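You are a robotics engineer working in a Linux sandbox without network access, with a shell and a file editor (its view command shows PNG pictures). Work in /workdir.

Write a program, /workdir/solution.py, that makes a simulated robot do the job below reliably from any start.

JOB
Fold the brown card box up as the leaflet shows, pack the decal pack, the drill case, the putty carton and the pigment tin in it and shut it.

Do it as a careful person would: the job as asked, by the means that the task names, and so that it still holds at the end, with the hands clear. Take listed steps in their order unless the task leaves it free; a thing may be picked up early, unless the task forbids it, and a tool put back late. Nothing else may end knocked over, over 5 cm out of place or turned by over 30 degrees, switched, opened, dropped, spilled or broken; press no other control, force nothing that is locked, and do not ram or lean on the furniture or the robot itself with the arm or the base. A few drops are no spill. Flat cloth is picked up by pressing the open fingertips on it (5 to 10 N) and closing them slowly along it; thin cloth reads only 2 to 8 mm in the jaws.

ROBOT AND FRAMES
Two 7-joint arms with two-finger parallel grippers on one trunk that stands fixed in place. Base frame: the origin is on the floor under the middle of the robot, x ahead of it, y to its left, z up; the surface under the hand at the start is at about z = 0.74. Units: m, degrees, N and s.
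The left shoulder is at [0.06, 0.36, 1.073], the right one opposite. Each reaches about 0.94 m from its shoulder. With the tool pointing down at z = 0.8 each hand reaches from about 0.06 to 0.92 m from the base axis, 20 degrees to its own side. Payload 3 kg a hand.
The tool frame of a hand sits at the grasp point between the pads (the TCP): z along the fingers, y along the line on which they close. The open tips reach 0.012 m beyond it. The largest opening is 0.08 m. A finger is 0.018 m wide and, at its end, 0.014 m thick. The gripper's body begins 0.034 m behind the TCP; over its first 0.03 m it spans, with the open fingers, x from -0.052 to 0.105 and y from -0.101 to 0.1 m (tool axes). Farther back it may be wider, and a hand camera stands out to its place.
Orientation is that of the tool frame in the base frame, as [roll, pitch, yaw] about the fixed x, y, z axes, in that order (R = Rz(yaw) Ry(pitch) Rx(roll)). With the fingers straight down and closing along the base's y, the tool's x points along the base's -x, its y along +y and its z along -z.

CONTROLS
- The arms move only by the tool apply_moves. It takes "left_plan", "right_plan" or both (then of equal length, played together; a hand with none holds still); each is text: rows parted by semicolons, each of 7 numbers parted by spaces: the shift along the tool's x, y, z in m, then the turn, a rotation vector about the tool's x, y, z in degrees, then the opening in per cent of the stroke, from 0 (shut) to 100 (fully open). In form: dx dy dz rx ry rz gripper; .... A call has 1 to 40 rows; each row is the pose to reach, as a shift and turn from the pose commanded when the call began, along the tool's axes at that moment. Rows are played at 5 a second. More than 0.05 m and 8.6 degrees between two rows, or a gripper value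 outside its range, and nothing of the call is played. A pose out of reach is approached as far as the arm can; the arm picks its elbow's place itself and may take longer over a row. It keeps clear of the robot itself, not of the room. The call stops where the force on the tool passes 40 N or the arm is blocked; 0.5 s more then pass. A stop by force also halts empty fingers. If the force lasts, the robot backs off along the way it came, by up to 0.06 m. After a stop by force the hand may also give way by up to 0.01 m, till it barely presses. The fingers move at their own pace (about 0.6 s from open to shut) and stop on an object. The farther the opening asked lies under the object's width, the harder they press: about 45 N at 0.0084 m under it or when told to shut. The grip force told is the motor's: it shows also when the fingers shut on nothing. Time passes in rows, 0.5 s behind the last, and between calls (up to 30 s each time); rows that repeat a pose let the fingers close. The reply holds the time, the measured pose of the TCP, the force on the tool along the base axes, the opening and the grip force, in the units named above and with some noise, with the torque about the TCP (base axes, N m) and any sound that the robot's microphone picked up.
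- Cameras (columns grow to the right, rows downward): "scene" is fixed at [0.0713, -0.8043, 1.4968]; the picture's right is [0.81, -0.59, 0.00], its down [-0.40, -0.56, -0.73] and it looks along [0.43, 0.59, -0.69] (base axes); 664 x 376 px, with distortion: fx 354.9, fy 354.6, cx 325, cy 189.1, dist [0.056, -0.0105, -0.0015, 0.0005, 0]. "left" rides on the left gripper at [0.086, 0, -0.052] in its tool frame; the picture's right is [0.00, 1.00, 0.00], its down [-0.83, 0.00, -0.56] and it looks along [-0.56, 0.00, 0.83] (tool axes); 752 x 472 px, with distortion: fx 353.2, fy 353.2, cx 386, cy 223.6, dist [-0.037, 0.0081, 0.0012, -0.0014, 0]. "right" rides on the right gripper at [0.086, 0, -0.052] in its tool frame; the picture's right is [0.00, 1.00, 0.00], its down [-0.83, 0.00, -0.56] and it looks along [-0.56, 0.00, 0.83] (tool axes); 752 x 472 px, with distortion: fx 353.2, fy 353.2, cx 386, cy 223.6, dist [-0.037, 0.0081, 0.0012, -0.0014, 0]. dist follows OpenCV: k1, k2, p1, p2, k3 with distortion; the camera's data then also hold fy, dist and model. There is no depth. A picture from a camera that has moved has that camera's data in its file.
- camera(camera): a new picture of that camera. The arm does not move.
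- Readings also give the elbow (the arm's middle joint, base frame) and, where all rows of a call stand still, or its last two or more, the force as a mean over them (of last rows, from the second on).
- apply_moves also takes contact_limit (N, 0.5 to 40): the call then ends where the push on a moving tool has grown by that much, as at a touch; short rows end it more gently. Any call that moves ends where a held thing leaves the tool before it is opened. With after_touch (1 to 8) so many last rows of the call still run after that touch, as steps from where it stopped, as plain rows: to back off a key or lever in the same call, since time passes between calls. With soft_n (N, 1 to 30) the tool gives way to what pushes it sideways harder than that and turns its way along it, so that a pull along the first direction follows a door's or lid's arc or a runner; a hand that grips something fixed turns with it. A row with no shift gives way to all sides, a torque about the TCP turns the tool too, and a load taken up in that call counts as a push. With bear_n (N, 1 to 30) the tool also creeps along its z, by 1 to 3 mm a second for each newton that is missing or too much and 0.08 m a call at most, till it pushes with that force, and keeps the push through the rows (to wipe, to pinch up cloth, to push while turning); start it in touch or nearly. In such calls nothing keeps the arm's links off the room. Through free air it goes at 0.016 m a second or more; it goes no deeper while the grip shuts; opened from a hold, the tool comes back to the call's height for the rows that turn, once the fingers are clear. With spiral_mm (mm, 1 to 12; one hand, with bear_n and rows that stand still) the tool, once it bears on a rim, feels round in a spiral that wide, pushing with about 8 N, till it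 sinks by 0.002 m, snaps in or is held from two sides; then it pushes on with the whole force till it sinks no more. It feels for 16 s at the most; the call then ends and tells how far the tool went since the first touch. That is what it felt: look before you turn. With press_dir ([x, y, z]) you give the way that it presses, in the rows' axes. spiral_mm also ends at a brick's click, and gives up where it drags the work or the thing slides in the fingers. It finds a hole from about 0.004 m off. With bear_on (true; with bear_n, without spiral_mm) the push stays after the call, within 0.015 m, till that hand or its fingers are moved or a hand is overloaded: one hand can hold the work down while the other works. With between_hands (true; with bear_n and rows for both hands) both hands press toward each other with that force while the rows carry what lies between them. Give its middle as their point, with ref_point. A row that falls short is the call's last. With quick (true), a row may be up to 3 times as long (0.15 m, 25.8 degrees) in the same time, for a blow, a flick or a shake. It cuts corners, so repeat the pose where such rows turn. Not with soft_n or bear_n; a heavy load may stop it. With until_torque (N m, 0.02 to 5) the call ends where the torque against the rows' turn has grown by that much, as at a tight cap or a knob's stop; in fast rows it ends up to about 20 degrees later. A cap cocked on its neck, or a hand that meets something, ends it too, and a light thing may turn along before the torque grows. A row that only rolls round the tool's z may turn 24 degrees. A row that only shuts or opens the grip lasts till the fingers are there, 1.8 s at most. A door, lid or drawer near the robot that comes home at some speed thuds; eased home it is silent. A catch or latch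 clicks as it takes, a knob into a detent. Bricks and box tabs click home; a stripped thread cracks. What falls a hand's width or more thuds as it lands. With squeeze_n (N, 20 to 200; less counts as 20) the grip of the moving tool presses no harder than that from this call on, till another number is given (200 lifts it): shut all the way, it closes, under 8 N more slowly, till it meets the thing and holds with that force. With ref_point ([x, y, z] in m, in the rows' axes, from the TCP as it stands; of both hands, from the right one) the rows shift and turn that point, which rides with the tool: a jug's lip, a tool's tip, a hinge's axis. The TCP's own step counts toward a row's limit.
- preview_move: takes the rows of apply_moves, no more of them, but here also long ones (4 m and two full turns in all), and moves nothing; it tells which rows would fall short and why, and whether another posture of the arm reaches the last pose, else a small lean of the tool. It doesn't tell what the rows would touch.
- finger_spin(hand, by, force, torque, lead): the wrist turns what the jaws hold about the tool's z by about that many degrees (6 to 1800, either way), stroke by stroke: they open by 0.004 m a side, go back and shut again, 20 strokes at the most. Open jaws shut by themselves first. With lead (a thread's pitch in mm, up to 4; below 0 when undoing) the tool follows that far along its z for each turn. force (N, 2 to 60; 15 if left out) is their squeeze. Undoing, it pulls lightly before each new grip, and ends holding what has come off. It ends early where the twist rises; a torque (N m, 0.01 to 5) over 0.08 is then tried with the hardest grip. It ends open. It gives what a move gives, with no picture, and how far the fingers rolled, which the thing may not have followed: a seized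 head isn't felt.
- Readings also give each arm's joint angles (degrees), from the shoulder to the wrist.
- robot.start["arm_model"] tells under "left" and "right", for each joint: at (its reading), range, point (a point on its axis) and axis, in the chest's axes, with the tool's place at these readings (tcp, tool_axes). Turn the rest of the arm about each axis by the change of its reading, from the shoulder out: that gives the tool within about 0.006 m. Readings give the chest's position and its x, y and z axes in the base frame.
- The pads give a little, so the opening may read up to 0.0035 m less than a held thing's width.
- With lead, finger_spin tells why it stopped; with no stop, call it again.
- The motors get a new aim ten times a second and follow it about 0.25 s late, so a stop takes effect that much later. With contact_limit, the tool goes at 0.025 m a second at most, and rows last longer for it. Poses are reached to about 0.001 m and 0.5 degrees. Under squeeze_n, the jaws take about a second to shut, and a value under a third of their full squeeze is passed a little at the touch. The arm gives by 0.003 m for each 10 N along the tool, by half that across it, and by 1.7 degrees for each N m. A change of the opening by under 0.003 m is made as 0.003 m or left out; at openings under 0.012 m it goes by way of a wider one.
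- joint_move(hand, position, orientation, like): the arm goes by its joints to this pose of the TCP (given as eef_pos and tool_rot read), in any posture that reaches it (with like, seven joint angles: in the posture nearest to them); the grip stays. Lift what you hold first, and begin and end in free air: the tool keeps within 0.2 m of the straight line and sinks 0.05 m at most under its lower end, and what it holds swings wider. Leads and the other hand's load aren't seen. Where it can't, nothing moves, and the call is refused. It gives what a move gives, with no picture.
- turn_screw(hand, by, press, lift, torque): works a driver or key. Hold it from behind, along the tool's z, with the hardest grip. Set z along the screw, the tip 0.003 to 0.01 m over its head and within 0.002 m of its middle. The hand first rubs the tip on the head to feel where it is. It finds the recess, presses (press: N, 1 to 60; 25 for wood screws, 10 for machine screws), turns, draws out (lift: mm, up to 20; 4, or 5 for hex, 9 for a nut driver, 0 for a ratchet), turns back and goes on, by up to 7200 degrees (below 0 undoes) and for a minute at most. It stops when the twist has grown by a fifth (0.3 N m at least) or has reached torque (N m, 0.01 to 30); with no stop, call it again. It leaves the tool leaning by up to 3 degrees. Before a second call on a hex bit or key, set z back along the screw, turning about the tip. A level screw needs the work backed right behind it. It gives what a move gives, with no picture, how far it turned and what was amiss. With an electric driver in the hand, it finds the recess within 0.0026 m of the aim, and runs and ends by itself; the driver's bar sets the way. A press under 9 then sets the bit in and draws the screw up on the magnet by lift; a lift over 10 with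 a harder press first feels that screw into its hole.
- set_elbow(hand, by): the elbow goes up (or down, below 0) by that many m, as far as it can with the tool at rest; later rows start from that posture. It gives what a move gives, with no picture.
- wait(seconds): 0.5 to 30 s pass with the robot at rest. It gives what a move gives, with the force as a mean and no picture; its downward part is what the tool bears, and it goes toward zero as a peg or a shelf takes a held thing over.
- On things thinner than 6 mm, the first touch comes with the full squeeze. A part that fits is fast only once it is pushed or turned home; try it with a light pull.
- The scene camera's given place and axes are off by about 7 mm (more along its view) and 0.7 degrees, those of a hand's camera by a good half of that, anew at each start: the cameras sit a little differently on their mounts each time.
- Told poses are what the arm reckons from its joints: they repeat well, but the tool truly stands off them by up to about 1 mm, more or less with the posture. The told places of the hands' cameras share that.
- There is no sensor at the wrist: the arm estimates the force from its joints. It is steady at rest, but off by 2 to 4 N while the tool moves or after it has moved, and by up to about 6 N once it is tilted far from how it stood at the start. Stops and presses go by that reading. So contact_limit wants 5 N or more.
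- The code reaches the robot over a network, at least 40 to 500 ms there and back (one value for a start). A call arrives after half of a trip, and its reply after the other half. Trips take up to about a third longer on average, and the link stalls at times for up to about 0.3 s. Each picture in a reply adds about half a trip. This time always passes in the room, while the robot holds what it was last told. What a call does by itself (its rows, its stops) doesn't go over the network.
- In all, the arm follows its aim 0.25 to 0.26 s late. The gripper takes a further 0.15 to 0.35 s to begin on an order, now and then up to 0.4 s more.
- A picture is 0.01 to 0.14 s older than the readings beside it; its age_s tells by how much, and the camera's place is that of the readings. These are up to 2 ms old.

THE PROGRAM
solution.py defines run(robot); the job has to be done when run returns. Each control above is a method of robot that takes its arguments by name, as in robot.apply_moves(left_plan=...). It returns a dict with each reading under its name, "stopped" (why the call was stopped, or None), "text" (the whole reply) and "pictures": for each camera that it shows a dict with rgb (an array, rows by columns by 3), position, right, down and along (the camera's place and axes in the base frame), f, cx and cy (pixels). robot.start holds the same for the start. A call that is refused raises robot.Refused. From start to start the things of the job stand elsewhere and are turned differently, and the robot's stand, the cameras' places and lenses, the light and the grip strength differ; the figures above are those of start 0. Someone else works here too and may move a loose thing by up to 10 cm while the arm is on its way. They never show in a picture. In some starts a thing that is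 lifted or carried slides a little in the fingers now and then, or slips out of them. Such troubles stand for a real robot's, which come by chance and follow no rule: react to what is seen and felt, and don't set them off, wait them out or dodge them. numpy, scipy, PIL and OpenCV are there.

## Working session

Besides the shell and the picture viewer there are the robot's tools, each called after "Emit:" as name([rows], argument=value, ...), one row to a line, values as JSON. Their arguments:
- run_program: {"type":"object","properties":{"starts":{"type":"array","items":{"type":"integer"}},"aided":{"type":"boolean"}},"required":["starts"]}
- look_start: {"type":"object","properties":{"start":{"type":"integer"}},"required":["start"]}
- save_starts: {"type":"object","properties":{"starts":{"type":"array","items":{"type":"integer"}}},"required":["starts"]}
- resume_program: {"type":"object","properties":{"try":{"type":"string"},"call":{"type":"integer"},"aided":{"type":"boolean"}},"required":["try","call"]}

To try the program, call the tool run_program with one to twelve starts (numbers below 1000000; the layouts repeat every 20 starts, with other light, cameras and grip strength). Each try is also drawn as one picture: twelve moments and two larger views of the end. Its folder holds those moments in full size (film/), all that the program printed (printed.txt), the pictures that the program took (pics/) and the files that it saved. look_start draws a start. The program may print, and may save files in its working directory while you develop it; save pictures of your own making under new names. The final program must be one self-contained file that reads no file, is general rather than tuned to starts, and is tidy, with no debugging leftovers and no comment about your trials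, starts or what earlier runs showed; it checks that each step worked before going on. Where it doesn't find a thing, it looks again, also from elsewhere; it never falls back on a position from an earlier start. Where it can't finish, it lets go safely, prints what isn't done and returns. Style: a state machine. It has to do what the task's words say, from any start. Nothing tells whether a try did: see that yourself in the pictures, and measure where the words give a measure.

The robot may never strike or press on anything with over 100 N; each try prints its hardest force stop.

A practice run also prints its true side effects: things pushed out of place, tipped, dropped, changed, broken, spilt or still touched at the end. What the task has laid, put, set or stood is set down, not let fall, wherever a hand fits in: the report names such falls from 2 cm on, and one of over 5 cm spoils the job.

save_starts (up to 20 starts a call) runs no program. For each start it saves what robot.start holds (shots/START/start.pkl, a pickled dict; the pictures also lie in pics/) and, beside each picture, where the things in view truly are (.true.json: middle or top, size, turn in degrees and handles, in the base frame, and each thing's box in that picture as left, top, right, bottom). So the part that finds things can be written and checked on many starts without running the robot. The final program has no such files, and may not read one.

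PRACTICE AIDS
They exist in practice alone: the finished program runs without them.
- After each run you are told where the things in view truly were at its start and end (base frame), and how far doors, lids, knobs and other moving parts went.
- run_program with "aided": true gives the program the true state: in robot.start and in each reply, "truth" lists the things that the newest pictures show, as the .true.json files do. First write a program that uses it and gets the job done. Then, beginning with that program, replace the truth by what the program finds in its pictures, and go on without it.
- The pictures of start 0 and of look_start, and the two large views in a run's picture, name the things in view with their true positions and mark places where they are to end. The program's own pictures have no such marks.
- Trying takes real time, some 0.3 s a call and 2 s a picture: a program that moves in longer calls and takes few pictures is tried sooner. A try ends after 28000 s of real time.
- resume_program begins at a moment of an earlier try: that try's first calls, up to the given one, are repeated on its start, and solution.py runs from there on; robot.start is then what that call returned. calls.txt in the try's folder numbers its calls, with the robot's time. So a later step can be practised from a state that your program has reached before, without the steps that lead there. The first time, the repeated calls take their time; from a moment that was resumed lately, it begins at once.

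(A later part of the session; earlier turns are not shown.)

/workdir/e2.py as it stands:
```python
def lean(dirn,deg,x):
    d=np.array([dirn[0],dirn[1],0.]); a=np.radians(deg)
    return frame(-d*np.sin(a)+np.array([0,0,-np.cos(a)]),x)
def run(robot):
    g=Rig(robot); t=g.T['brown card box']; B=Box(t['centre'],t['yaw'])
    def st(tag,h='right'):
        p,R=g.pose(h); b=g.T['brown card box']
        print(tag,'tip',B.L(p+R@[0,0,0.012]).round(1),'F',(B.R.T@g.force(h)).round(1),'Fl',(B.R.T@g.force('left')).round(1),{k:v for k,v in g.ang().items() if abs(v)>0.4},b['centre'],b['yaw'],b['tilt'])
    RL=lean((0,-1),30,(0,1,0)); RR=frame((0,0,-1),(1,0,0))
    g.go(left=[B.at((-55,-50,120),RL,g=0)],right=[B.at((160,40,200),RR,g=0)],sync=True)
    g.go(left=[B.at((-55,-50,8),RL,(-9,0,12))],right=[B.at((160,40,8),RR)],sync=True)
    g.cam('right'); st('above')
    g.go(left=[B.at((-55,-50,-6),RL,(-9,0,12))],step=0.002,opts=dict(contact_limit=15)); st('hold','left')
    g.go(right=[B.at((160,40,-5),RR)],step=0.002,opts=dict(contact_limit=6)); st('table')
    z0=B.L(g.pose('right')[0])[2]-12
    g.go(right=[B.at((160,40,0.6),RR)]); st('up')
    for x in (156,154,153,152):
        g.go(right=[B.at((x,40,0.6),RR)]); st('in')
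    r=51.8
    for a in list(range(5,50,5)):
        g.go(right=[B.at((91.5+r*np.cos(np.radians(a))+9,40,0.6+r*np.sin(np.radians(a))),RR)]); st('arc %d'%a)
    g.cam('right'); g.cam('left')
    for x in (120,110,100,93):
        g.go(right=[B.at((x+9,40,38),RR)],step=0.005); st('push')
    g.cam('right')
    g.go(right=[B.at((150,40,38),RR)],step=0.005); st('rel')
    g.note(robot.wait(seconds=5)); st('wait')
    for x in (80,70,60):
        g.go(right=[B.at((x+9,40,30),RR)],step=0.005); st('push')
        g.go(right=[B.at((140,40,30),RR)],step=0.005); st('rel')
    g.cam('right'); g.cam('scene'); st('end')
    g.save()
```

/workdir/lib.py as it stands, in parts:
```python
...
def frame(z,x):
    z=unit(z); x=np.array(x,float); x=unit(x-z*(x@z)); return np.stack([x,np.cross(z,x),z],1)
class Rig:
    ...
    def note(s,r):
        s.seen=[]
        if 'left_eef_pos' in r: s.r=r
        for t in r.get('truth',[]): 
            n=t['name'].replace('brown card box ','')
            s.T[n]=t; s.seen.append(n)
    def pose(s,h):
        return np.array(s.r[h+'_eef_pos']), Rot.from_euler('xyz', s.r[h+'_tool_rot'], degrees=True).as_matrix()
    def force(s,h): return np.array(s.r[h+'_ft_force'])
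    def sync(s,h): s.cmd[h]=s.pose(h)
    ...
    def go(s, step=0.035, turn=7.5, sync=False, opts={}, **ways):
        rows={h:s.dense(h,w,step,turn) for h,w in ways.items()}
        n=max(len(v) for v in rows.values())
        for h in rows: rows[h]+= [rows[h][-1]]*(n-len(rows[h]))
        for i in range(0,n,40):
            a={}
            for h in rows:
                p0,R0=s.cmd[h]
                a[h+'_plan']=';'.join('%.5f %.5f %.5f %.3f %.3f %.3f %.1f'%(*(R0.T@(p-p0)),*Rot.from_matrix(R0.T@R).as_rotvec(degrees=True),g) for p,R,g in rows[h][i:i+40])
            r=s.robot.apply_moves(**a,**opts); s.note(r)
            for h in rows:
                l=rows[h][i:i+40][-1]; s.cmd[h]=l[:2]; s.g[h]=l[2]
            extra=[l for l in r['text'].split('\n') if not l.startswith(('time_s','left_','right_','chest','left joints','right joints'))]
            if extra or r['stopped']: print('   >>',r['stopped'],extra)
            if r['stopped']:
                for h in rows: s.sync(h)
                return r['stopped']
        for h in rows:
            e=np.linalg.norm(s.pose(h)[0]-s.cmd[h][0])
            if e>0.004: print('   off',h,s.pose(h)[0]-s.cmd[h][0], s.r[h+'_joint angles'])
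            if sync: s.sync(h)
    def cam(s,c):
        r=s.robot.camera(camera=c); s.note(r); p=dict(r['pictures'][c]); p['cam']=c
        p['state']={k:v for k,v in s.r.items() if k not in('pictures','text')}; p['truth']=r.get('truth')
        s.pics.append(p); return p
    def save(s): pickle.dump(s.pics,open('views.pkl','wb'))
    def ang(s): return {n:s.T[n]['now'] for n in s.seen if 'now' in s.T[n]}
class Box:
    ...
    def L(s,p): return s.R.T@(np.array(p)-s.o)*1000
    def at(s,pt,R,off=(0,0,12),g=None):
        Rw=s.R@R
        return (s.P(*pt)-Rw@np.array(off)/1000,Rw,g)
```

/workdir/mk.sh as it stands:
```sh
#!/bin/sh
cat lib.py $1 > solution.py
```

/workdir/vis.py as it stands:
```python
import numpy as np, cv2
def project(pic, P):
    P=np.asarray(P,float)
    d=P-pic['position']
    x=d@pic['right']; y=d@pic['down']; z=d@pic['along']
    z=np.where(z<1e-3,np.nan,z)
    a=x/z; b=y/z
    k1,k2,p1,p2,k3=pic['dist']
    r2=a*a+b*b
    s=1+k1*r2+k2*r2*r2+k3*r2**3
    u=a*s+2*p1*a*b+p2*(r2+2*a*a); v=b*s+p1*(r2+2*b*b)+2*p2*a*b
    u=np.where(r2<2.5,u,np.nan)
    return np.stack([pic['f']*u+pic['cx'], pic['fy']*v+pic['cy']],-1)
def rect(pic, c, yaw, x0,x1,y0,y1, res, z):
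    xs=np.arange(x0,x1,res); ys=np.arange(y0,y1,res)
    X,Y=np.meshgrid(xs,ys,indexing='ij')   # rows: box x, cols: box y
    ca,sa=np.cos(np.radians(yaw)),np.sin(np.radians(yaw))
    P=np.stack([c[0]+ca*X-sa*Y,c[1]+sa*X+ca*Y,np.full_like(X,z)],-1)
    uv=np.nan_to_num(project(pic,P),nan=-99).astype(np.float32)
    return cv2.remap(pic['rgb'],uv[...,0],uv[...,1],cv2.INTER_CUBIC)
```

Emit:
run_program(starts=[0], aided=true)

```text
start 0: the program ran to its end; ended at 74 s after 39 calls; force stops 0; side effects: swap box is still touched; picture: runs/004_start0/film.png
truly, at the start (base frame, m): brown card box middle [0.416, -0.226, 0.741], turned 166.0 degrees; decal pack middle [0.406, 0.125, 0.756], turned -54.0 degrees; brown card box inside top [0.415, -0.227, 0.743], turned 166.0 degrees; drill case middle [0.383, 0.053, 0.756], turned -45.0 degrees; putty carton middle [0.464, 0.162, 0.757], turned -47.0 degrees; pigment tin middle [0.299, 0.068, 0.757], turned -50.0 degrees; box leaflet middle [0.741, -0.312, 0.873], turned -81.0 degrees; brown card box left side middle [0.53, -0.255, 0.741], turned to -0.0 degrees (shut 90.0, open 0.0); brown card box left back ear middle [0.506, -0.349, 0.741], turned to 0.0 degrees (shut 90.0, open 0.0); brown card box left front ear middle [0.554, -0.16, 0.741], turned to -0.0 degrees (shut 90.0, open 0.0); folded blue t-shirt middle [0.687, 0.341, 0.771], turned -89.0 degrees; folded blue t-shirt middle [0.697, 0.345, 0.75], turned -91.0 degrees; brown card box left lid wing middle [0.472, -0.44, 0.741], turned to 0.0 degrees (shut 90.0, open 0.0); brown card box back wall middle [0.392, -0.321, 0.741], turned to -0.0 degrees (shut 90.0, open 0.0); brown card box front wall middle [0.44, -0.13,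 0.741], turned to -0.0 degrees (shut 90.0, open 0.0); brown card box wall top middle [0.447, -0.101, 0.741], turned to -0.0 degrees (shut 90.0, open 0.0)
truly, at the end (base frame, m): brown card box middle [0.416, -0.226, 0.741], turned 166.0 degrees; decal pack middle [0.406, 0.125, 0.756], turned -54.0 degrees; brown card box inside top [0.416, -0.228, 0.743], turned 166.0 degrees; drill case middle [0.383, 0.053, 0.756], turned -45.0 degrees; putty carton middle [0.464, 0.162, 0.757], turned -47.0 degrees; pigment tin middle [0.299, 0.068, 0.757], turned -50.0 degrees; brown card box front wall middle [0.441, -0.131, 0.742], turned to 0.0 degrees (shut 90.0, open 0.0); brown card box left front ear middle [0.555, -0.161, 0.742], turned to 0.0 degrees (shut 90.0, open 0.0); brown card box left side middle [0.531, -0.255, 0.742], turned to 0.0 degrees (shut 90.0, open 0.0); brown card box wall top middle [0.448, -0.102, 0.742], turned to -0.0 degrees (shut 90.0, open 0.0); brown card box inner wall middle [0.455, -0.074, 0.742], turned to -0.0 degrees (shut 90.0, open 0.0); brown card box back wall middle [0.392, -0.322, 0.741], turned to 0.0 degrees (shut 90.0, open 0.0); brown card box left back ear middle [0.507, -0.35, 0.742], turned to -0.0 degrees (shut 90.0, open 0.0); brown card box right front ear middle [0.326, -0.103, 0.741], turned to 0.0 degrees (shut 90.0, open 0.0); brown card box right side middle [0.302, -0.197, 0.741], turned to -0.0 degrees (shut 90.0, open 0.0); brown card box right back ear middle [0.278, -0.292, 0.742], turned to 0.0 degrees (shut 90.0, open 0.0)
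truly, parts that move: brown card box left side turns from 90 (shut) to 0 (open) degrees: -0 at the start, -0 to -0 on the way, 0 at the end; brown card box left back ear turns from 90 (shut) to 0 (open) degrees: 0 at the start, 0 to 0 on the way, -0 at the end; brown card box left front ear turns from 90 (shut) to 0 (open) degrees: -0 at the start, -0 to -0 on the way, 0 at the end; brown card box left lid wing turns from 90 (shut) to 0 (open) degrees: 0 at the start, 0 to 0 on the way, 0 at the end; brown card box back wall turns from 90 (shut) to 0 (open) degrees: -0 at the start, -0 to -0 on the way, 0 at the end; brown card box front wall turns from 90 (shut) to 0 (open) degrees: -0 at the start, -0 to -0 on the way, 0 at the end; brown card box wall top turns from 90 (shut) to 0 (open) degrees: -0 at the start, -0 to -0 on the way, -0 at the end; brown card box inner wall turns from 90 (shut) to 0 (open) degrees: -0 at the start, -0 to -0 on the way, -0 at the end
741] 166.0 0
   off right [0.0119 0.005  0.1738] [-33.3, -78.7, 64.8, 166.2, 61.8, 85.6, -6.7]
push tip [ 98.8  32.4 211.8] F [0.6 0.7 2.1] Fl [ 2.3 -1.3  1.9] {} [0.416, -0.226, 0.741] 166.0 0
   >> None ['right hand out of reach, approached as far as the arm can: row 1 (row 1: the arm would meet the other arm; short by 0.003 m and 0.0 degrees)']
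   off right [0.0053 0.0067 0.1738] [-33.3, -78.7, 64.8, 166.2, 61.8, 85.6, -6.7]
push tip [ 98.7  32.4 211.8] F [0.5 0.5 1.9] Fl [ 2.3 -1.2  1.6] {} [0.416, -0.226, 0.741] 166.0 0
   off right [0.0053 0.0061 0.1743] [-20.3, -84.6, 61.5, 171.6, 60.1, 89.7, 1.0]
rel tip [146.5  33.  212.3] F [ 1.2 -0.3  2. ] Fl [ 1.8 -1.7  1.2] {} [0.416, -0.226, 0.741] 166.0 0
wait tip [146.5  33.1 212.3] F [ 1.1 -0.   1.9] Fl [ 2.  -1.4  1.6] {} [0.416, -0.226, 0.741] 166.0 0
   >> None ['right hand out of reach, approached as far as the arm can: row 11 (row 11: the arm would meet the other arm; short by 0.004 m and 0.0 degrees)']
   off right [-0.0081  0.0093  0.1747] [-32.3, -76.8, 65.5, 166.9, 62.1, 83.4, -6.2]
push tip [ 99.3  33.2 204.7] F [ 1.8 -0.3  1.3] Fl [ 2.  -1.4  1.6] {} [0.416, -0.226, 0.741] 166.0 0
   off right [-0.0073  0.0093  0.1756] [-18.9, -84.6, 62.7, 172.5, 61.2, 89.1, 1.7]
rel tip [149.5  32.9 205.6] F [0.3 0.1 2.1] Fl [ 2.  -1.5  1.7] {} [0.416, -0.226, 0.741] 166.0 0
   >> None ['right hand out of reach, approached as far as the arm can: row 12 (row 12: the arm would meet the other arm; short by 0.005 m and 0.0 degrees)']
   off right [-0.0173  0.0123  0.1754] [-32.5, -77.0, 65.5, 166.7, 62.2, 83.6, -6.3]
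push tip [ 98.9  32.5 205.4] F [ 0.2 -0.   1.5] Fl [ 2.5 -1.5  1.8] {} [0.416, -0.226, 0.742] 166.0 0
   off right [-0.0178  0.0121  0.1764] [-16.0, -86.4, 62.1, 173.5, 60.9, 90.5, 3.7]
rel tip [160.4  32.7 206.4] F [-1.   0.3  0.1] Fl [ 2.1 -0.8  1.6] {} [0.416, -0.226, 0.741] 166.0 0
   >> None ['right hand out of reach, approached as far as the arm can: row 14 (row 14: the arm would meet the other arm; short by 0.005 m and 0.0 degrees)']
   off right [-0.0272  0.0147  0.1746] [-32.4, -77.0, 65.6, 166.8, 62.3, 83.5, -6.2]
push tip [ 99.1  32.5 204.6] F [1.  0.2 2.3] Fl [ 1.9 -1.3  1.4] {} [0.416, -0.226, 0.741] 166.0 0
   off right [-0.0271  0.0143  0.1757] [-16.8, -94.5, 64.5, 173.8, 64.0, 98.1, 2.6]
rel tip [169.9  32.9 205.7] F [ 0.2 -0.6 -0.3] Fl [ 1.9 -1.3  0.7] {} [0.416, -0.226, 0.741] 166.0 0
end tip [169.9  32.9 205.7] F [ 0.2 -0.6 -0.3] Fl [ 1.9 -1.3  0.7] {} [0.416, -0.226, 0.741] 166.0 0
```

```bash
cd /workdir; head -20 runs/004_start0/printed.txt | cut -c1-260
```

```text
   >> None ['right hand out of reach, approached as far as the arm can: row 12 (row 12: joint 2, 4 at its end (1 is at the shoulder); short by 0.006 m and 0.0 degrees)']
   off left [0.0106 0.0291 0.0145] [31.7, 32.0, 16.8, 108.2, 31.9, 31.2, 88.8]
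   off right [ 0.0064 -0.0009  0.0015] [-22.4, -98.8, 67.2, 173.9, 68.2, 101.1, -2.7]
   >> None ['right hand out of reach, approached as far as the arm can: row 1 (row 1: joint 2, 4 at its end (1 is at the shoulder); short by 0.028 m and 0.0 degrees)']
   off left [0.0085 0.0269 0.0914] [32.6, 36.0, 17.2, 107.0, 33.0, 27.8, 88.8]
   off right [0.0069 0.0001 0.1888] [-22.4, -98.1, 68.4, 173.7, 68.9, 100.7, -2.6]
above tip [153.4  38.3 196.8] F [-0.1 -1.2  2.1] Fl [ 2.1 -0.5  2.6] {} [0.416, -0.226, 0.741] 166.0 0
   >> stopped in row 15 (left hand): the force on the tool changed by as much as was asked; the commanded pose now lies on the row's line, as far along as the tool got ["stopped in row 15 (left hand): the force on the tool changed by as much as was asked; the 
hold tip [-56.4 -44.6   7.3] F [ 1.6 -2.   2.3] Fl [ 1.6 -2.   2.3] {} [0.416, -0.226, 0.741] 166.0 0
   >> None ['right hand out of reach, approached as far as the arm can: row 6 (row 6: joint 2, 4 at its end (1 is at the shoulder); short by 0.004 m and 0.0 degrees)']
   >> None ['right hand out of reach, approached as far as the arm can: row 6 (row 6: joint 2, 4 at its end (1 is at the shoulder); short by 0.004 m and 0.0 degrees)']
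   >> None ['right hand out of reach, approached as far as the arm can: row 6 (row 6: joint 2, 4 at its end (1 is at the shoulder); short by 0.004 m and 0.0 degrees)']
   off right [0.0113 0.0039 0.1745] [-22.6, -98.4, 76.3, 173.8, 76.2, 100.7, -2.7]
table tip [150.2  33.7 169.5] F [ 1.5 -0.6  0.8] Fl [ 2.  -1.6  1.6] {} [0.416, -0.226, 0.741] 166.0 0
   off right [0.0108 0.004  0.174 ] [-22.7, -97.2, 74.5, 173.5, 74.3, 99.8, -2.7]
up tip [150.7  33.7 174.6] F [ 0.8 -0.3  0.4] Fl [ 1.9 -1.4  1.8] {} [0.416, -0.226, 0.741] 166.0 0
   off right [0.0115 0.0042 0.1741] [-23.5, -94.8, 74.1, 173.1, 73.6, 97.6, -3.0]
in tip [146.   33.4 174.7] F [ 1.  -0.6  0.8] Fl [ 1.8 -1.3  1.6] {} [0.416, -0.226, 0.741] 166.0 0
   off right [0.0119 0.0043 0.1742] [-23.5, -92.6, 73.6, 173.0, 72.9, 95.5, -2.9]
in tip [143.7  33.2 174.8] F [ 0.7 -0.2  0.4] Fl [ 1.9 -1.4  1.7] {} [0.416, -0.226, 0.741] 166.0 0
```

```bash
cd /workdir; cat > kin.py <<'EOF'
import numpy as np
from scipy.spatial.transform import Rotation as Rot
A=[0,0,0,0.0825,-0.0825,0,0.088]; D=[0.333,0,0.316,0,0.384,0,0]; AL=np.radians([0,-90,90,90,-90,90,90])
LO=np.array([-164,-99,-164,6,-164,-33,-209.]); HI=np.array([164,99,164,174,164,179,119.])
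def std(h,r):
    s=1 if h=='right' else -1
    return np.radians([s*r[0],r[1],s*r[2],-r[3],s*r[4],180-r[5],s*r[6]+45])
SG={h:np.array([s,1,s,-1,s,-1,s]) for h,s in(('right',1),('left',-1))}
def frames(h,r):
    q=std(h,r); T=np.eye(4); T[:3,3]=(0.06,-0.36 if h=='right' else 0.36,0.74); out=[]
    for i in range(7):
        c,s,ca,sa=np.cos(q[i]),np.sin(q[i]),np.cos(AL[i]),np.sin(AL[i])
        T=T@np.array([[c,-s,0,A[i]],[s*ca,c*ca,-sa,-sa*D[i]],[s*sa,c*sa,ca,ca*D[i]],[0,0,0,1]]); out.append(T)
    c=s=np.sqrt(.5)
    out.append(T@np.array([[-c,-s,0,0],[s,-c,0,0],[0,0,1,0.207],[0,0,0,1]]))
    return out
def fk(h,r):
    T=frames(h,r)[-1]; return T[:3,3],T[:3,:3]
def logm(R):
    w=np.array([R[2,1]-R[1,2],R[0,2]-R[2,0],R[1,0]-R[0,1]])/2; s=np.linalg.norm(w); c=(np.trace(R)-1)/2
    if s<1e-9: return w
    return w*np.arctan2(s,c)/s
REST=np.array([0,0,0,110,0,70,-45.])
def ik(h,p,R,r0,it=40,pull=0.15):
    r=np.array(r0,float)
    for k in range(it):
        F=frames(h,r); T=F[-1]
        e=np.r_[p-T[:3,3],0.3*logm(R@T[:3,:3].T)]
        if k>3 and np.linalg.norm(e)<1e-4: break
        Z=np.array([f[:3,2] for f in F[:7]]); O=np.array([f[:3,3] for f in F[:7]])
        J=np.vstack([np.cross(Z,T[:3,3]-O).T,0.3*Z.T])*SG[h]
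        u=(2*r-LO-HI)/(HI-LO)
        grad=-pull*(u**7*3+0.1*np.radians(r-REST)*np.array([0,0,1,0,1,0,0])) if k<it-15 else np.zeros(7)
        free=np.ones(7)
        for _ in range(3):
            Jf=J*free; Ji=Jf.T@np.linalg.inv(Jf@Jf.T+1e-5*np.eye(6))
            dq=Ji@e+free*(grad-Ji@(Jf@grad))
            bad=((r>=HI-1e-6)&(dq>0))|((r<=LO+1e-6)&(dq<0))
            if not bad.any(): break
            free[bad]=0
        m=np.abs(dq).max()
        if m>0.25: dq*=0.25/m
        r=np.clip(r+np.degrees(dq),LO,HI)
    p1,R1=fk(h,r)
    return r,np.linalg.norm(np.r_[p-p1,0.3*logm(R@R1.T)])
def seg(a,b,r,n): return [(*(np.array(a)+(np.array(b)-np.array(a))*t),r) for t in np.linspace(0,1,n)]
LINK={2:seg((0,0,-.22),(0,0,-.07),.06,4)+[(0.0825,0.04,0,.06)],3:seg((0,0,-.05),(0,0,.05),.06,3)+seg((-.0825,.03,0),(-.0825,.1,0),.058,2),
      4:seg((0,0,-.26),(0,0,-.2),.058,2)+seg((0,.05,-.19),(0,.08,-.13),.04,2)+seg((0,.085,-.10),(0,.085,-.03),.03,3)+[(0,.075,0,.054)],
      5:seg((0,0,-.0),(0,0,.012),.046,2)+[(0.044,0,0,.046)]+seg((.088,-.02,0),(.088,.04,0),.044,3),
      6:seg((0,0,.05),(0,0,.075),.044,2)}
def hand(gap=0.):
    s=[]
    for z in(-.054,-.075,-.093): s+=seg((0,-.081,z),(0,.081,z),.021,10)
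    s+=[(-.038,0,-.056,.017),(-.038,0,-.068,.017),(.091,0,-.063,.019)]+seg((.03,0,-.09),(.075,0,-.072),.008,4)
    s+=[(0,-.07,-.135,.022),(0,-.05,-.14,.024),(0,.07,-.115,.012)]
    for q in(-1,1): s+=[(0,q*(gap/2+.007),.004,.009),(0,q*(gap/2+.011),-.008,.009),(0,q*(gap/2+.016),-.022,.011)]
    return s
def spheres(h,r,gap=0.):
    F=frames(h,r); out=[]; tag=[]
    for i,s in list(LINK.items())+[(7,hand(gap))]:
        s=np.array(s); out.append(np.c_[s[:,:3]@F[i][:3,:3].T+F[i][:3,3],s[:,3]]); tag+=[(i,k) for k in range(len(s))]
    return np.vstack(out),tag
def clearance(rl,rr,gl=0,gr=0):
    a,ta=spheres('left',rl,gl); b,tb=spheres('right',rr,gr)
    d=np.linalg.norm(a[:,None,:3]-b[None,:,:3],axis=2)-a[:,3,None]-b[None,:,3]
    i,j=np.unravel_index(d.argmin(),d.shape); return d[i,j],ta[i],tb[j]
EOF
python3 -c "
from kin import *
import pickle
np.set_printoptions(precision=4,suppress=True)
for s in (0,5,9):
    d=pickle.load(open(f'shots/{s}/start.pkl','rb'))
    for h in('left','right'):
        p,R=fk(h,d['arm_model'][h]['at']); print(p-d[h+'_eef_pos'],Rot.from_matrix(R).as_euler('xyz',degrees=True))
v=pickle.load(open('runs/004_start0/views.pkl','rb'))
for q in v:
    s=q['state']; print(s['left_joint angles'],s['right_joint angles'],clearance(s['left_joint angles'],s['right_joint angles']))
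"; grep -n "meet" runs/004_start0/printed.txt | head -3;  cat > map.py <<'EOF'
import json,numpy as np,cv2,pickle
from vis import project
ims=[]; L={}
for s in range(20):
    T={}
    for c in('scene','left','right'):
        for t in json.load(open(f'shots/{s}/pics/000_{c}.true.json'))['things']: T[t['name']]=t
    L[s]=T
    d=pickle.load(open(f'shots/{s}/start.pkl','rb'))
    res=0.004
    X,Y=np.meshgrid(np.arange(1.05,0.05,-res),np.arange(0.55,-0.85,-res),indexing='ij')
    uv=np.nan_to_num(project(d['pictures']['scene'],np.stack([X,Y,0*X+.74],-1)),nan=-9).astype(np.float32)
    im=cv2.remap(d['pictures']['scene']['rgb'],uv[...,0],uv[...,1],1)[...,::-1].copy()
    px=lambda p:(int((0.55-p[1])/res),int((1.05-p[0])/res))
    def poly(t,pts,col):
        a=np.radians(t['yaw']); R=np.array([[np.cos(a),-np.sin(a)],[np.sin(a),np.cos(a)]])
        cv2.polylines(im,[np.array([px(R@p+t['centre'][:2]) for p in pts])],True,col,1)
    for n in('box leaflet','supplies board'):
        if n in T:
            a,b=np.array(T[n]['size'][:2])/2; poly(T[n],[(a,b),(-a,b),(-a,-b),(a,-b)],(255,0,0))
    h=[(86,-185),(86,-127),(144,-127),(144,127),(87,127),(132,185),(132,236),(87,252),(70,302)]
    poly(T['brown card box'],np.array(h+[(-x,y) for x,y in h[::-1]])/1000,(0,0,255))
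    for y in(.36,-.36): cv2.circle(im,px((.06,y)),int(.3/res),(0,255,0),1)
    cv2.putText(im,str(s),(5,20),0,.7,(0,255,255),2); ims.append(im)
    print(s,T['brown card box']['centre'],T['brown card box']['yaw'],T.get('box leaflet',{}).get('centre'),T.get('box leaflet',{}).get('yaw'))
pickle.dump(L,open('layouts.pkl','wb'))
cv2.imwrite('v/a.png',np.vstack([np.hstack(ims[i:i+4]) for i in range(0,20,4)]))
EOF
python3 map.py
```

```text
[ 0.0002 -0.0001  0.0001] [ 179.983    -0.0312 -179.9867]
[-0.0001 -0.     -0.    ] [180.       0.0577 179.9862]
[ 0.0001 -0.0003 -0.    ] [ 179.9921    0.0715 -179.9726]
[-0.     -0.0003  0.0001] [ 179.9965    0.0059 -179.9794]
[-0.0001  0.      0.0001] [179.9731   0.0963 179.9739]
[-0.0001  0.0002  0.    ] [-179.9894   -0.0107  179.9837]
[32.6, 36.0, 17.2, 107.0, 33.0, 27.8, 88.8] [-22.4, -98.1, 68.4, 173.7, 68.9, 100.7, -2.6] (np.float64(0.1103155428439448), (5, 1), (7, 29))
[34.3, 50.3, 18.9, 99.7, 36.3, 19.1, 87.3] [-26.3, -82.6, 63.3, 169.5, 61.4, 88.3, -2.9] (np.float64(0.08101719559887566), (5, 1), (7, 9))
[34.3, 50.3, 18.9, 99.7, 36.3, 19.1, 87.3] [-26.3, -82.6, 63.3, 169.5, 61.4, 88.3, -2.9] (np.float64(0.08101719559887566), (5, 1), (7, 9))
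[34.3, 50.3, 18.9, 99.7, 36.3, 19.1, 87.3] [-33.3, -78.7, 64.8, 166.2, 61.8, 85.6, -6.7] (np.float64(0.06517913410438247), (5, 1), (7, 9))
[34.3, 50.3, 18.8, 99.7, 36.3, 19.1, 87.3] [-16.8, -94.5, 64.5, 173.8, 64.0, 98.1, 2.6] (np.float64(0.11074315226127902), (5, 1), (7, 9))
[34.3, 50.3, 18.8, 99.7, 36.3, 19.1, 87.3] [-16.8, -94.5, 64.5, 173.8, 64.0, 98.1, 2.6] (np.float64(0.11074315226127902), (5, 1), (7, 9))
49:   >> None ['right hand out of reach, approached as far as the arm can: row 1 (row 1: the arm would meet the other arm; short by 0.003 m and 0.0 degrees)']
55:   >> None ['right hand out of reach, approached as far as the arm can: row 11 (row 11: the arm would meet the other arm; short by 0.004 m and 0.0 degrees)']
60:   >> None ['right hand out of reach, approached as far as the arm can: row 12 (row 12: the arm would meet the other arm; short by 0.005 m and 0.0 degrees)']
0 [0.416, -0.226, 0.741] 166.0 [0.741, -0.312, 0.873] -81.0
1 [0.464, -0.259, 0.741] -153.0 None None
2 [0.481, -0.178, 0.741] 160.0 [0.815, -0.153, 0.873] -90.0
3 [0.437, -0.297, 0.741] -8.0 [0.8, -0.192, 0.873] -82.0
4 [0.448, -0.187, 0.741] 165.0 [0.779, -0.271, 0.873] -77.0
5 [0.502, -0.159, 0.741] 161.0 [0.792, -0.078, 0.873] -74.0
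6 [0.51, -0.171, 0.741] -178.0 [0.82, -0.217, 0.873] -81.0
7 [0.478, -0.149, 0.741] -168.0 None None
8 [0.523, -0.211, 0.741] -160.0 [0.831, -0.121, 0.873] -77.0
9 [0.402, -0.03, 0.741] -156.0 [0.745, -0.15, 0.873] -99.0
10 [0.436, -0.179, 0.741] -178.0 [0.872, -0.152, 0.873] -97.0
11 [0.358, -0.06, 0.741] -176.0 None None
12 [0.593, -0.223, 0.741] 163.0 None None
13 [0.528, -0.108, 0.741] -176.0 [0.838, -0.03, 0.873] -86.0
14 [0.549, -0.284, 0.741] -169.0 None None
15 [0.457, -0.275, 0.741] 172.0 None None
16 [0.445, -0.175, 0.741] 152.0 None None
17 [0.479, -0.196, 0.741] -170.0 [0.778, -0.129, 0.873] -101.0
18 [0.689, -0.217, 0.741] 145.0 None None
19 [0.419, -0.207, 0.741] 166.0 None None
```

View /workdir/v/a.png

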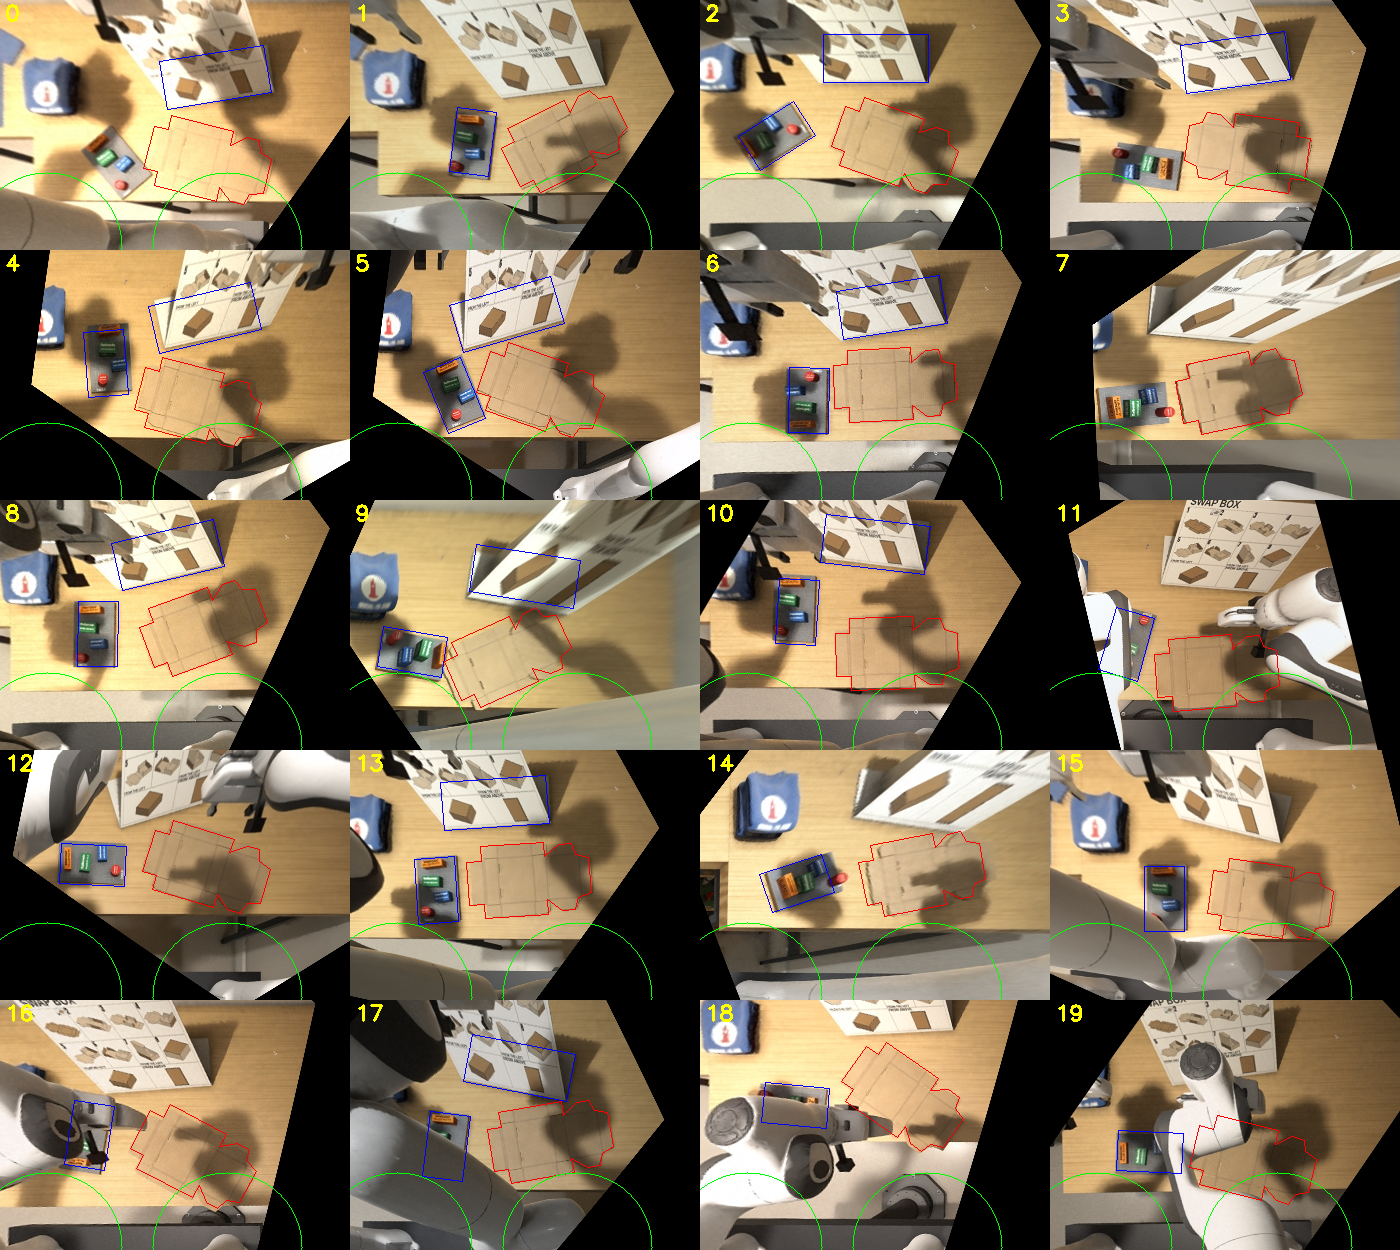

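```bash
cd /workdir; python3 - <<'EOF'
s=open('lib.py').read()
s=s.replace("""            if extra or r['stopped']: print('   >>',r['stopped'],extra)
            if r['stopped']:
                for h in rows: s.sync(h)
                return r['stopped']""","""            short=[l for l in extra if 'out of reach' in l]
            extra=[l for l in extra if 'changed by as much' not in l]
            if extra: print('   >>',[l[:230] for l in extra])
            if r['stopped'] or short:
                for h in rows: s.sync(h)
                return r['stopped'] or short[0]""")
s+='''
def lean(dirn,deg,x):
    d=np.array([dirn[0],dirn[1],0.]); a=np.radians(deg)
    return frame(-d*np.sin(a)+np.array([0,0,-np.cos(a)]),x)
def cs(a): return np.cos(np.radians(a)),np.sin(np.radians(a))
'''
open('lib.py','w').write(s)
s=open('e2.py').read()
s=s[s.index('def run'):].replace("lean((0,-1),30,(0,1,0))","lean((0,-1),42,(0,1,0))").replace(",40,",",55,").replace("(-55,-50,","(-50,-55,").replace("(-9,0,12)","(-9,0,12)")
open('e2.py','w').write(s)
EOF
./mk.sh e2.py
```

```text
(no output)
```

Emit:
run_program(starts=[13], aided=true)

```text
start 13: the program ran to its end; ended at 56 s after 36 calls; force stops 0; side effects: swap box is still touched; picture: runs/005_start13/film.png
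truly, at the start (base frame, m): brown card box middle [0.528, -0.108, 0.741], turned -176.0 degrees; decal pack middle [0.511, 0.215, 0.756], turned -90.0 degrees; brown card box inside top [0.528, -0.11, 0.743], turned -176.0 degrees; drill case middle [0.451, 0.171, 0.756], turned -81.0 degrees; putty carton middle [0.58, 0.21, 0.757], turned -83.0 degrees; pigment tin middle [0.391, 0.232, 0.757], turned -86.0 degrees; supplies board middle [0.488, 0.204, 0.744], turned -86.0 degrees; brown card box left side middle [0.646, -0.099, 0.741], turned to -0.0 degrees (shut 90.0, open 0.0); box leaflet middle [0.838, -0.03, 0.873], turned -86.0 degrees; brown card box left back ear middle [0.653, -0.196, 0.741], turned to 0.0 degrees (shut 90.0, open 0.0); brown card box back wall middle [0.536, -0.206, 0.741], turned to -0.0 degrees (shut 90.0, open 0.0); brown card box left front ear middle [0.638, -0.001, 0.741], turned to -0.0 degrees (shut 90.0, open 0.0); brown card box left lid wing middle [0.65, -0.293, 0.741], turned to 0.0 degrees (shut 90.0, open 0.0); brown card box inner wall middle [0.516, 0.049, 0.741], turned to -0.0 degrees (shut 90.0, open 0.0); brown card box front wall middle [0.52, -0.01, 0.741], turned to -0.0 degrees (shut 90.0, open 0.0); brown card box lid middle [0.543, -0.299, 0.741], turned to 0.0 degrees (shut 90.0, open 0.0)
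truly, at the end (base frame, m): brown card box middle [0.53, -0.109, 0.741], turned -176.0 degrees; decal pack middle [0.511, 0.215, 0.756], turned -90.0 degrees; brown card box inside top [0.531, -0.111, 0.743], turned -176.0 degrees; drill case middle [0.451, 0.171, 0.756], turned -81.0 degrees; pigment tin middle [0.391, 0.232, 0.757], turned -86.0 degrees; brown card box right back ear middle [0.42, -0.215, 0.742], turned to -0.0 degrees (shut 90.0, open 0.0); brown card box front wall middle [0.523, -0.011, 0.742], turned to 0.0 degrees (shut 90.0, open 0.0); brown card box right side middle [0.413, -0.117, 0.741], turned to -0.0 degrees (shut 90.0, open 0.0); brown card box left front ear middle [0.641, -0.003, 0.742], turned to 0.0 degrees (shut 90.0, open 0.0); brown card box wall top middle [0.521, 0.019, 0.742], turned to -0.0 degrees (shut 90.0, open 0.0); brown card box left side middle [0.648, -0.1, 0.742], turned to 0.0 degrees (shut 90.0, open 0.0); brown card box inner wall middle [0.519, 0.048, 0.742], turned to -0.0 degrees (shut 90.0, open 0.0); brown card box right lid wing middle [0.438, -0.311, 0.741], turned to 0.0 degrees (shut 90.0, open 0.0); brown card box back wall middle [0.538, -0.207, 0.741], turned to -0.0 degrees (shut 90.0, open 0.0); brown card box right front ear middle [0.406, -0.02, 0.741], turned to 0.0 degrees (shut 90.0, open 0.0); brown card box left back ear middle [0.655, -0.197, 0.742], turned to -0.0 degrees (shut 90.0, open 0.0)
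truly, parts that move: brown card box left side turns from 90 (shut) to 0 (open) degrees: -0 at the start, -0 to -0 on the way, 0 at the end; brown card box left back ear turns from 90 (shut) to 0 (open) degrees: 0 at the start, 0 to 0 on the way, -0 at the end; brown card box back wall turns from 90 (shut) to 0 (open) degrees: -0 at the start, -0 to -0 on the way, -0 at the end; brown card box left front ear turns from 90 (shut) to 0 (open) degrees: -0 at the start, -0 to -0 on the way, 0 at the end; brown card box left lid wing turns from 90 (shut) to 0 (open) degrees: 0 at the start, 0 to 0 on the way, 0 at the end; brown card box inner wall turns from 90 (shut) to 0 (open) degrees: -0 at the start, -0 to -0 on the way, -0 at the end; brown card box front wall turns from 90 (shut) to 0 (open) degrees: -0 at the start, -0 to -0 on the way, 0 at the end; brown card box lid turns from 90 (shut) to 0 (open) degrees: 0 at the start, 0 to 0 on the way, 0 at the end
0. ] {} [0.528, -0.108, 0.742] -176.0 0
in tip [152.9  54.6   0.4] F [-2.2  0.2  0.7] Fl [-0.8  2.6  0. ] {} [0.528, -0.108, 0.742] -176.0 0
in tip [151.7  54.8   0.5] F [-2.  -0.3  0.6] Fl [-0.9  2.6  0. ] {} [0.529, -0.108, 0.742] -176.0 0
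arc 5 tip [151.9  54.9   4.8] F [-1.6 -0.1  0. ] Fl [-0.8  2.6  0. ] {} [0.529, -0.108, 0.742] -176.0 0
arc 10 tip [151.9  54.9   9.5] F [-2.2 -0.4 -0.6] Fl [-0.9  2.6  0. ] {} [0.529, -0.108, 0.741] -176.0 0
arc 15 tip [150.3  54.5  14.2] F [-2.7  0.4 -0.9] Fl [-0.9  2.6 -0.1] {} [0.529, -0.108, 0.741] -176.0 0
arc 20 tip [149.   55.1  18.1] F [-2.5  0.6  0.2] Fl [-0.9  2.6  0. ] {} [0.529, -0.108, 0.741] -176.0 0
arc 25 tip [147.5  54.6  22.8] F [-3.   0.4 -1. ] Fl [-1.   2.5  0.2] {} [0.529, -0.108, 0.741] -176.0 0
arc 30 tip [145.4  55.   27.1] F [-2.4 -0.3  0.1] Fl [-0.9  2.6  0.1] {} [0.529, -0.108, 0.741] -176.0 0
arc 35 tip [143.3  54.9  30.6] F [-2.8 -0.4  0. ] Fl [-0.9  2.6  0.4] {} [0.529, -0.108, 0.741] -176.0 0
arc 40 tip [140.1  54.3  33.8] F [-2.3 -0.9  0.3] Fl [-0.9  2.6  0.1] {} [0.529, -0.108, 0.741] -176.0 0
arc 45 tip [137.2  54.8  37.5] F [-2.1 -0.2  0.6] Fl [-0.9  2.6  0.1] {} [0.529, -0.108, 0.741] -176.0 0
push tip [129.2  55.   37.4] F [-1.9 -0.2  1.2] Fl [-0.8  2.6  0.1] {} [0.529, -0.108, 0.741] -176.0 0
push tip [119.5  55.3  37.5] F [-2.4 -0.5  0.8] Fl [-1.   2.6  0.2] {} [0.529, -0.108, 0.742] -176.0 0
push tip [108.8  55.   38.5] F [-0.2  0.2  1.5] Fl [-0.8  2.5  0.4] {} [0.53, -0.108, 0.742] -176.0 0
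push tip [102.5  54.5  37.9] F [-1.6  0.6  1.9] Fl [-0.9  2.7  0.2] {} [0.53, -0.108, 0.742] -176.0 0
rel tip [150.4  54.7  38.4] F [-3.5 -0.1  1.1] Fl [-1.   2.7  0.1] {} [0.53, -0.108, 0.742] -176.0 0
wait tip [150.3  54.8  38.1] F [-3.1  0.1  1. ] Fl [-1.   2.7  0.4] {} [0.53, -0.108, 0.741] -176.0 0
push tip [89.4 55.4 30.3] F [-1.4 -0.6 -1.1] Fl [-0.9  2.6  0.2] {} [0.53, -0.109, 0.741] -176.0 0
rel tip [140.1  54.9  29.5] F [-4.2 -0.6  1. ] Fl [-1.2  2.5  0.3] {} [0.53, -0.109, 0.741] -176.0 0
push tip [79.  55.  29.9] F [-1.4  0.2 -0.8] Fl [-1.2  3.2  0.1] {} [0.53, -0.109, 0.741] -176.0 0
rel tip [140.2  54.7  29.7] F [-3.   0.5  0.1] Fl [-1.3  3.1  0.1] {} [0.53, -0.109, 0.741] -176.0 0
push tip [68.9 55.  29.9] F [-1.6 -0.2  1.6] Fl [-1.3  3.   0.1] {} [0.53, -0.109, 0.741] -176.0 0
rel tip [140.6  54.5  29.7] F [-2.4  0.6  0.2] Fl [-1.2  3.   0.1] {} [0.53, -0.109, 0.741] -176.0 0
end tip [140.6  54.5  29.7] F [-2.4  0.6  0.2] Fl [-1.2  3.   0.1] {} [0.53, -0.109, 0.741] -176.0 0
```

```bash
cd /workdir; head -9 runs/005_start13/printed.txt | cut -c1-260; cat > sheet.py <<'EOF'
import sys,glob,pickle,cv2,numpy as np
d=sorted(glob.glob('runs/%03d_*'%int(sys.argv[1])))[0]
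v=pickle.load(open(d+'/views.pkl','rb'))
idx=[int(a) for a in sys.argv[2].split(',')] if len(sys.argv)>2 and sys.argv[2]!='a' else list(range(len(v)))
sc=float(sys.argv[3]) if len(sys.argv)>3 else 0.66
n=max(1,int(1510//(752*sc))); ims=[]
for i in idx:
    im=cv2.resize(v[i]['rgb'][...,::-1],(int(752*sc),int(472*sc)),interpolation=cv2.INTER_AREA if sc<1 else cv2.INTER_CUBIC)
    cv2.putText(im,'%d %s %s'%(i%len(v),v[i]['cam'],v[i].get('tag','')),(4,16),0,.5,(0,255,255),1); ims.append(im)
n=min(n,len(ims))
while len(ims)%n: ims.append(ims[0]*0)
cv2.imwrite('v/a.png',np.vstack([np.hstack(ims[i:i+n]) for i in range(0,len(ims),n)]))
EOF
python3 sheet.py 5
```

```text
above tip [160.9  55.2   7.3] F [-1.5  1.6  0.6] Fl [ 0.1  1.8 -0.5] {} [0.528, -0.108, 0.741] -176.0 0
hold tip [-50.6 -48.8   9.1] F [-0.9  1.9  1. ] Fl [-0.9  1.9  1. ] {} [0.528, -0.108, 0.742] -176.0 0
table tip [160.4  55.4   0.3] F [-1.9  0.8  1.2] Fl [-0.9  2.8  0.4] {} [0.528, -0.108, 0.742] -176.0 0
up tip [159.9  54.7   0.5] F [-1.7  0.6  0.2] Fl [-0.8  2.6  0.7] {} [0.528, -0.108, 0.742] -176.0 0
in tip [156.1  54.7   0.6] F [-2.1 -0.1  0.7] Fl [-0.9  2.8  0.2] {} [0.528, -0.108, 0.742] -176.0 0
in tip [154.6  54.8   0.3] F [-2.1  0.2  0.3] Fl [-0.9  2.6  0. ] {} [0.528, -0.108, 0.742] -176.0 0
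in tip [152.9  54.6   0.4] F [-2.2  0.2  0.7] Fl [-0.8  2.6  0. ] {} [0.528, -0.108, 0.742] -176.0 0
in tip [151.7  54.8   0.5] F [-2.  -0.3  0.6] Fl [-0.9  2.6  0. ] {} [0.529, -0.108, 0.742] -176.0 0
arc 5 tip [151.9  54.9   4.8] F [-1.6 -0.1  0. ] Fl [-0.8  2.6  0. ] {} [0.529, -0.108, 0.742] -176.0 0
```

View /workdir/v/a.png

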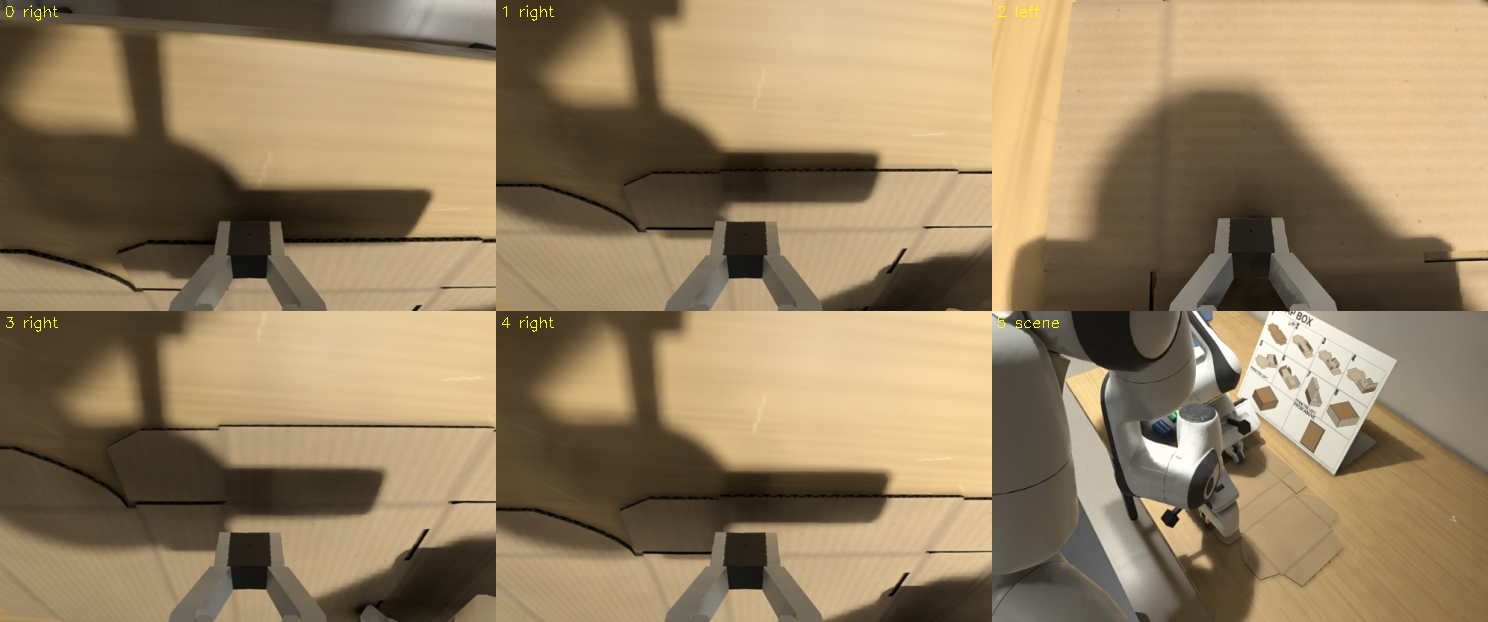

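```bash
cd /workdir; cat > e2.py <<'EOF'
def run(robot):
    g=Rig(robot); t=g.T['brown card box']; B=Box(t['centre'],t['yaw'])
    def st(tag,h='right'):
        p,R=g.pose(h); b=g.T['brown card box']
        print(tag,B.L(p+R@[0,0,0.012]).round(1),'F',(B.R.T@g.force(h)).round(1),'Fl',(B.R.T@g.force('left')).round(1),{k:v for k,v in g.ang().items() if abs(v)>0.4},B.L(b['centre']).round(0),b['yaw'])
    RL=lean((0,-1),42,(0,1,0)); RR=frame((0,0,-1),(1,0,0))
    g.go(left=[B.at((-30,-55,120),RL,g=0)],right=[B.at((160,55,200),RR,g=0)],sync=True)
    g.go(left=[B.at((-30,-55,8),RL,(-9,0,12))],right=[B.at((160,55,8),RR)],sync=True)
    g.cam('right')
    g.go(left=[B.at((-30,-55,-3),RL,(-9,0,12))],step=0.002); st('hold','left')
    g.go(right=[B.at((160,55,0.6),RR)]); st('up')
    for x in (154,153,152,151):
        g.go(right=[B.at((x,55,0.6),RR)]); st('in')
    r=50.5
    for a in list(range(5,50,5)):
        g.go(right=[B.at((91.5+r*np.cos(np.radians(a))+9,55,0.6+r*np.sin(np.radians(a))),RR)]); st('arc %d'%a)
    g.cam('right')
    for x in (110,93):
        g.go(right=[B.at((x+9,55,38),RR)],step=0.005); st('push')
    g.go(right=[B.at((150,55,38),RR)],step=0.005); st('rel')
    g.note(robot.wait(seconds=5)); st('wait')
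    for x in (80,70,60):
        g.go(right=[B.at((x+9,55,30),RR)],step=0.005); st('push')
        g.go(right=[B.at((140,55,30),RR)],step=0.005); st('rel')
    g.cam('right'); g.cam('scene'); st('end')
    g.save()
EOF
./mk.sh e2.py
```

```text
(no output)
```

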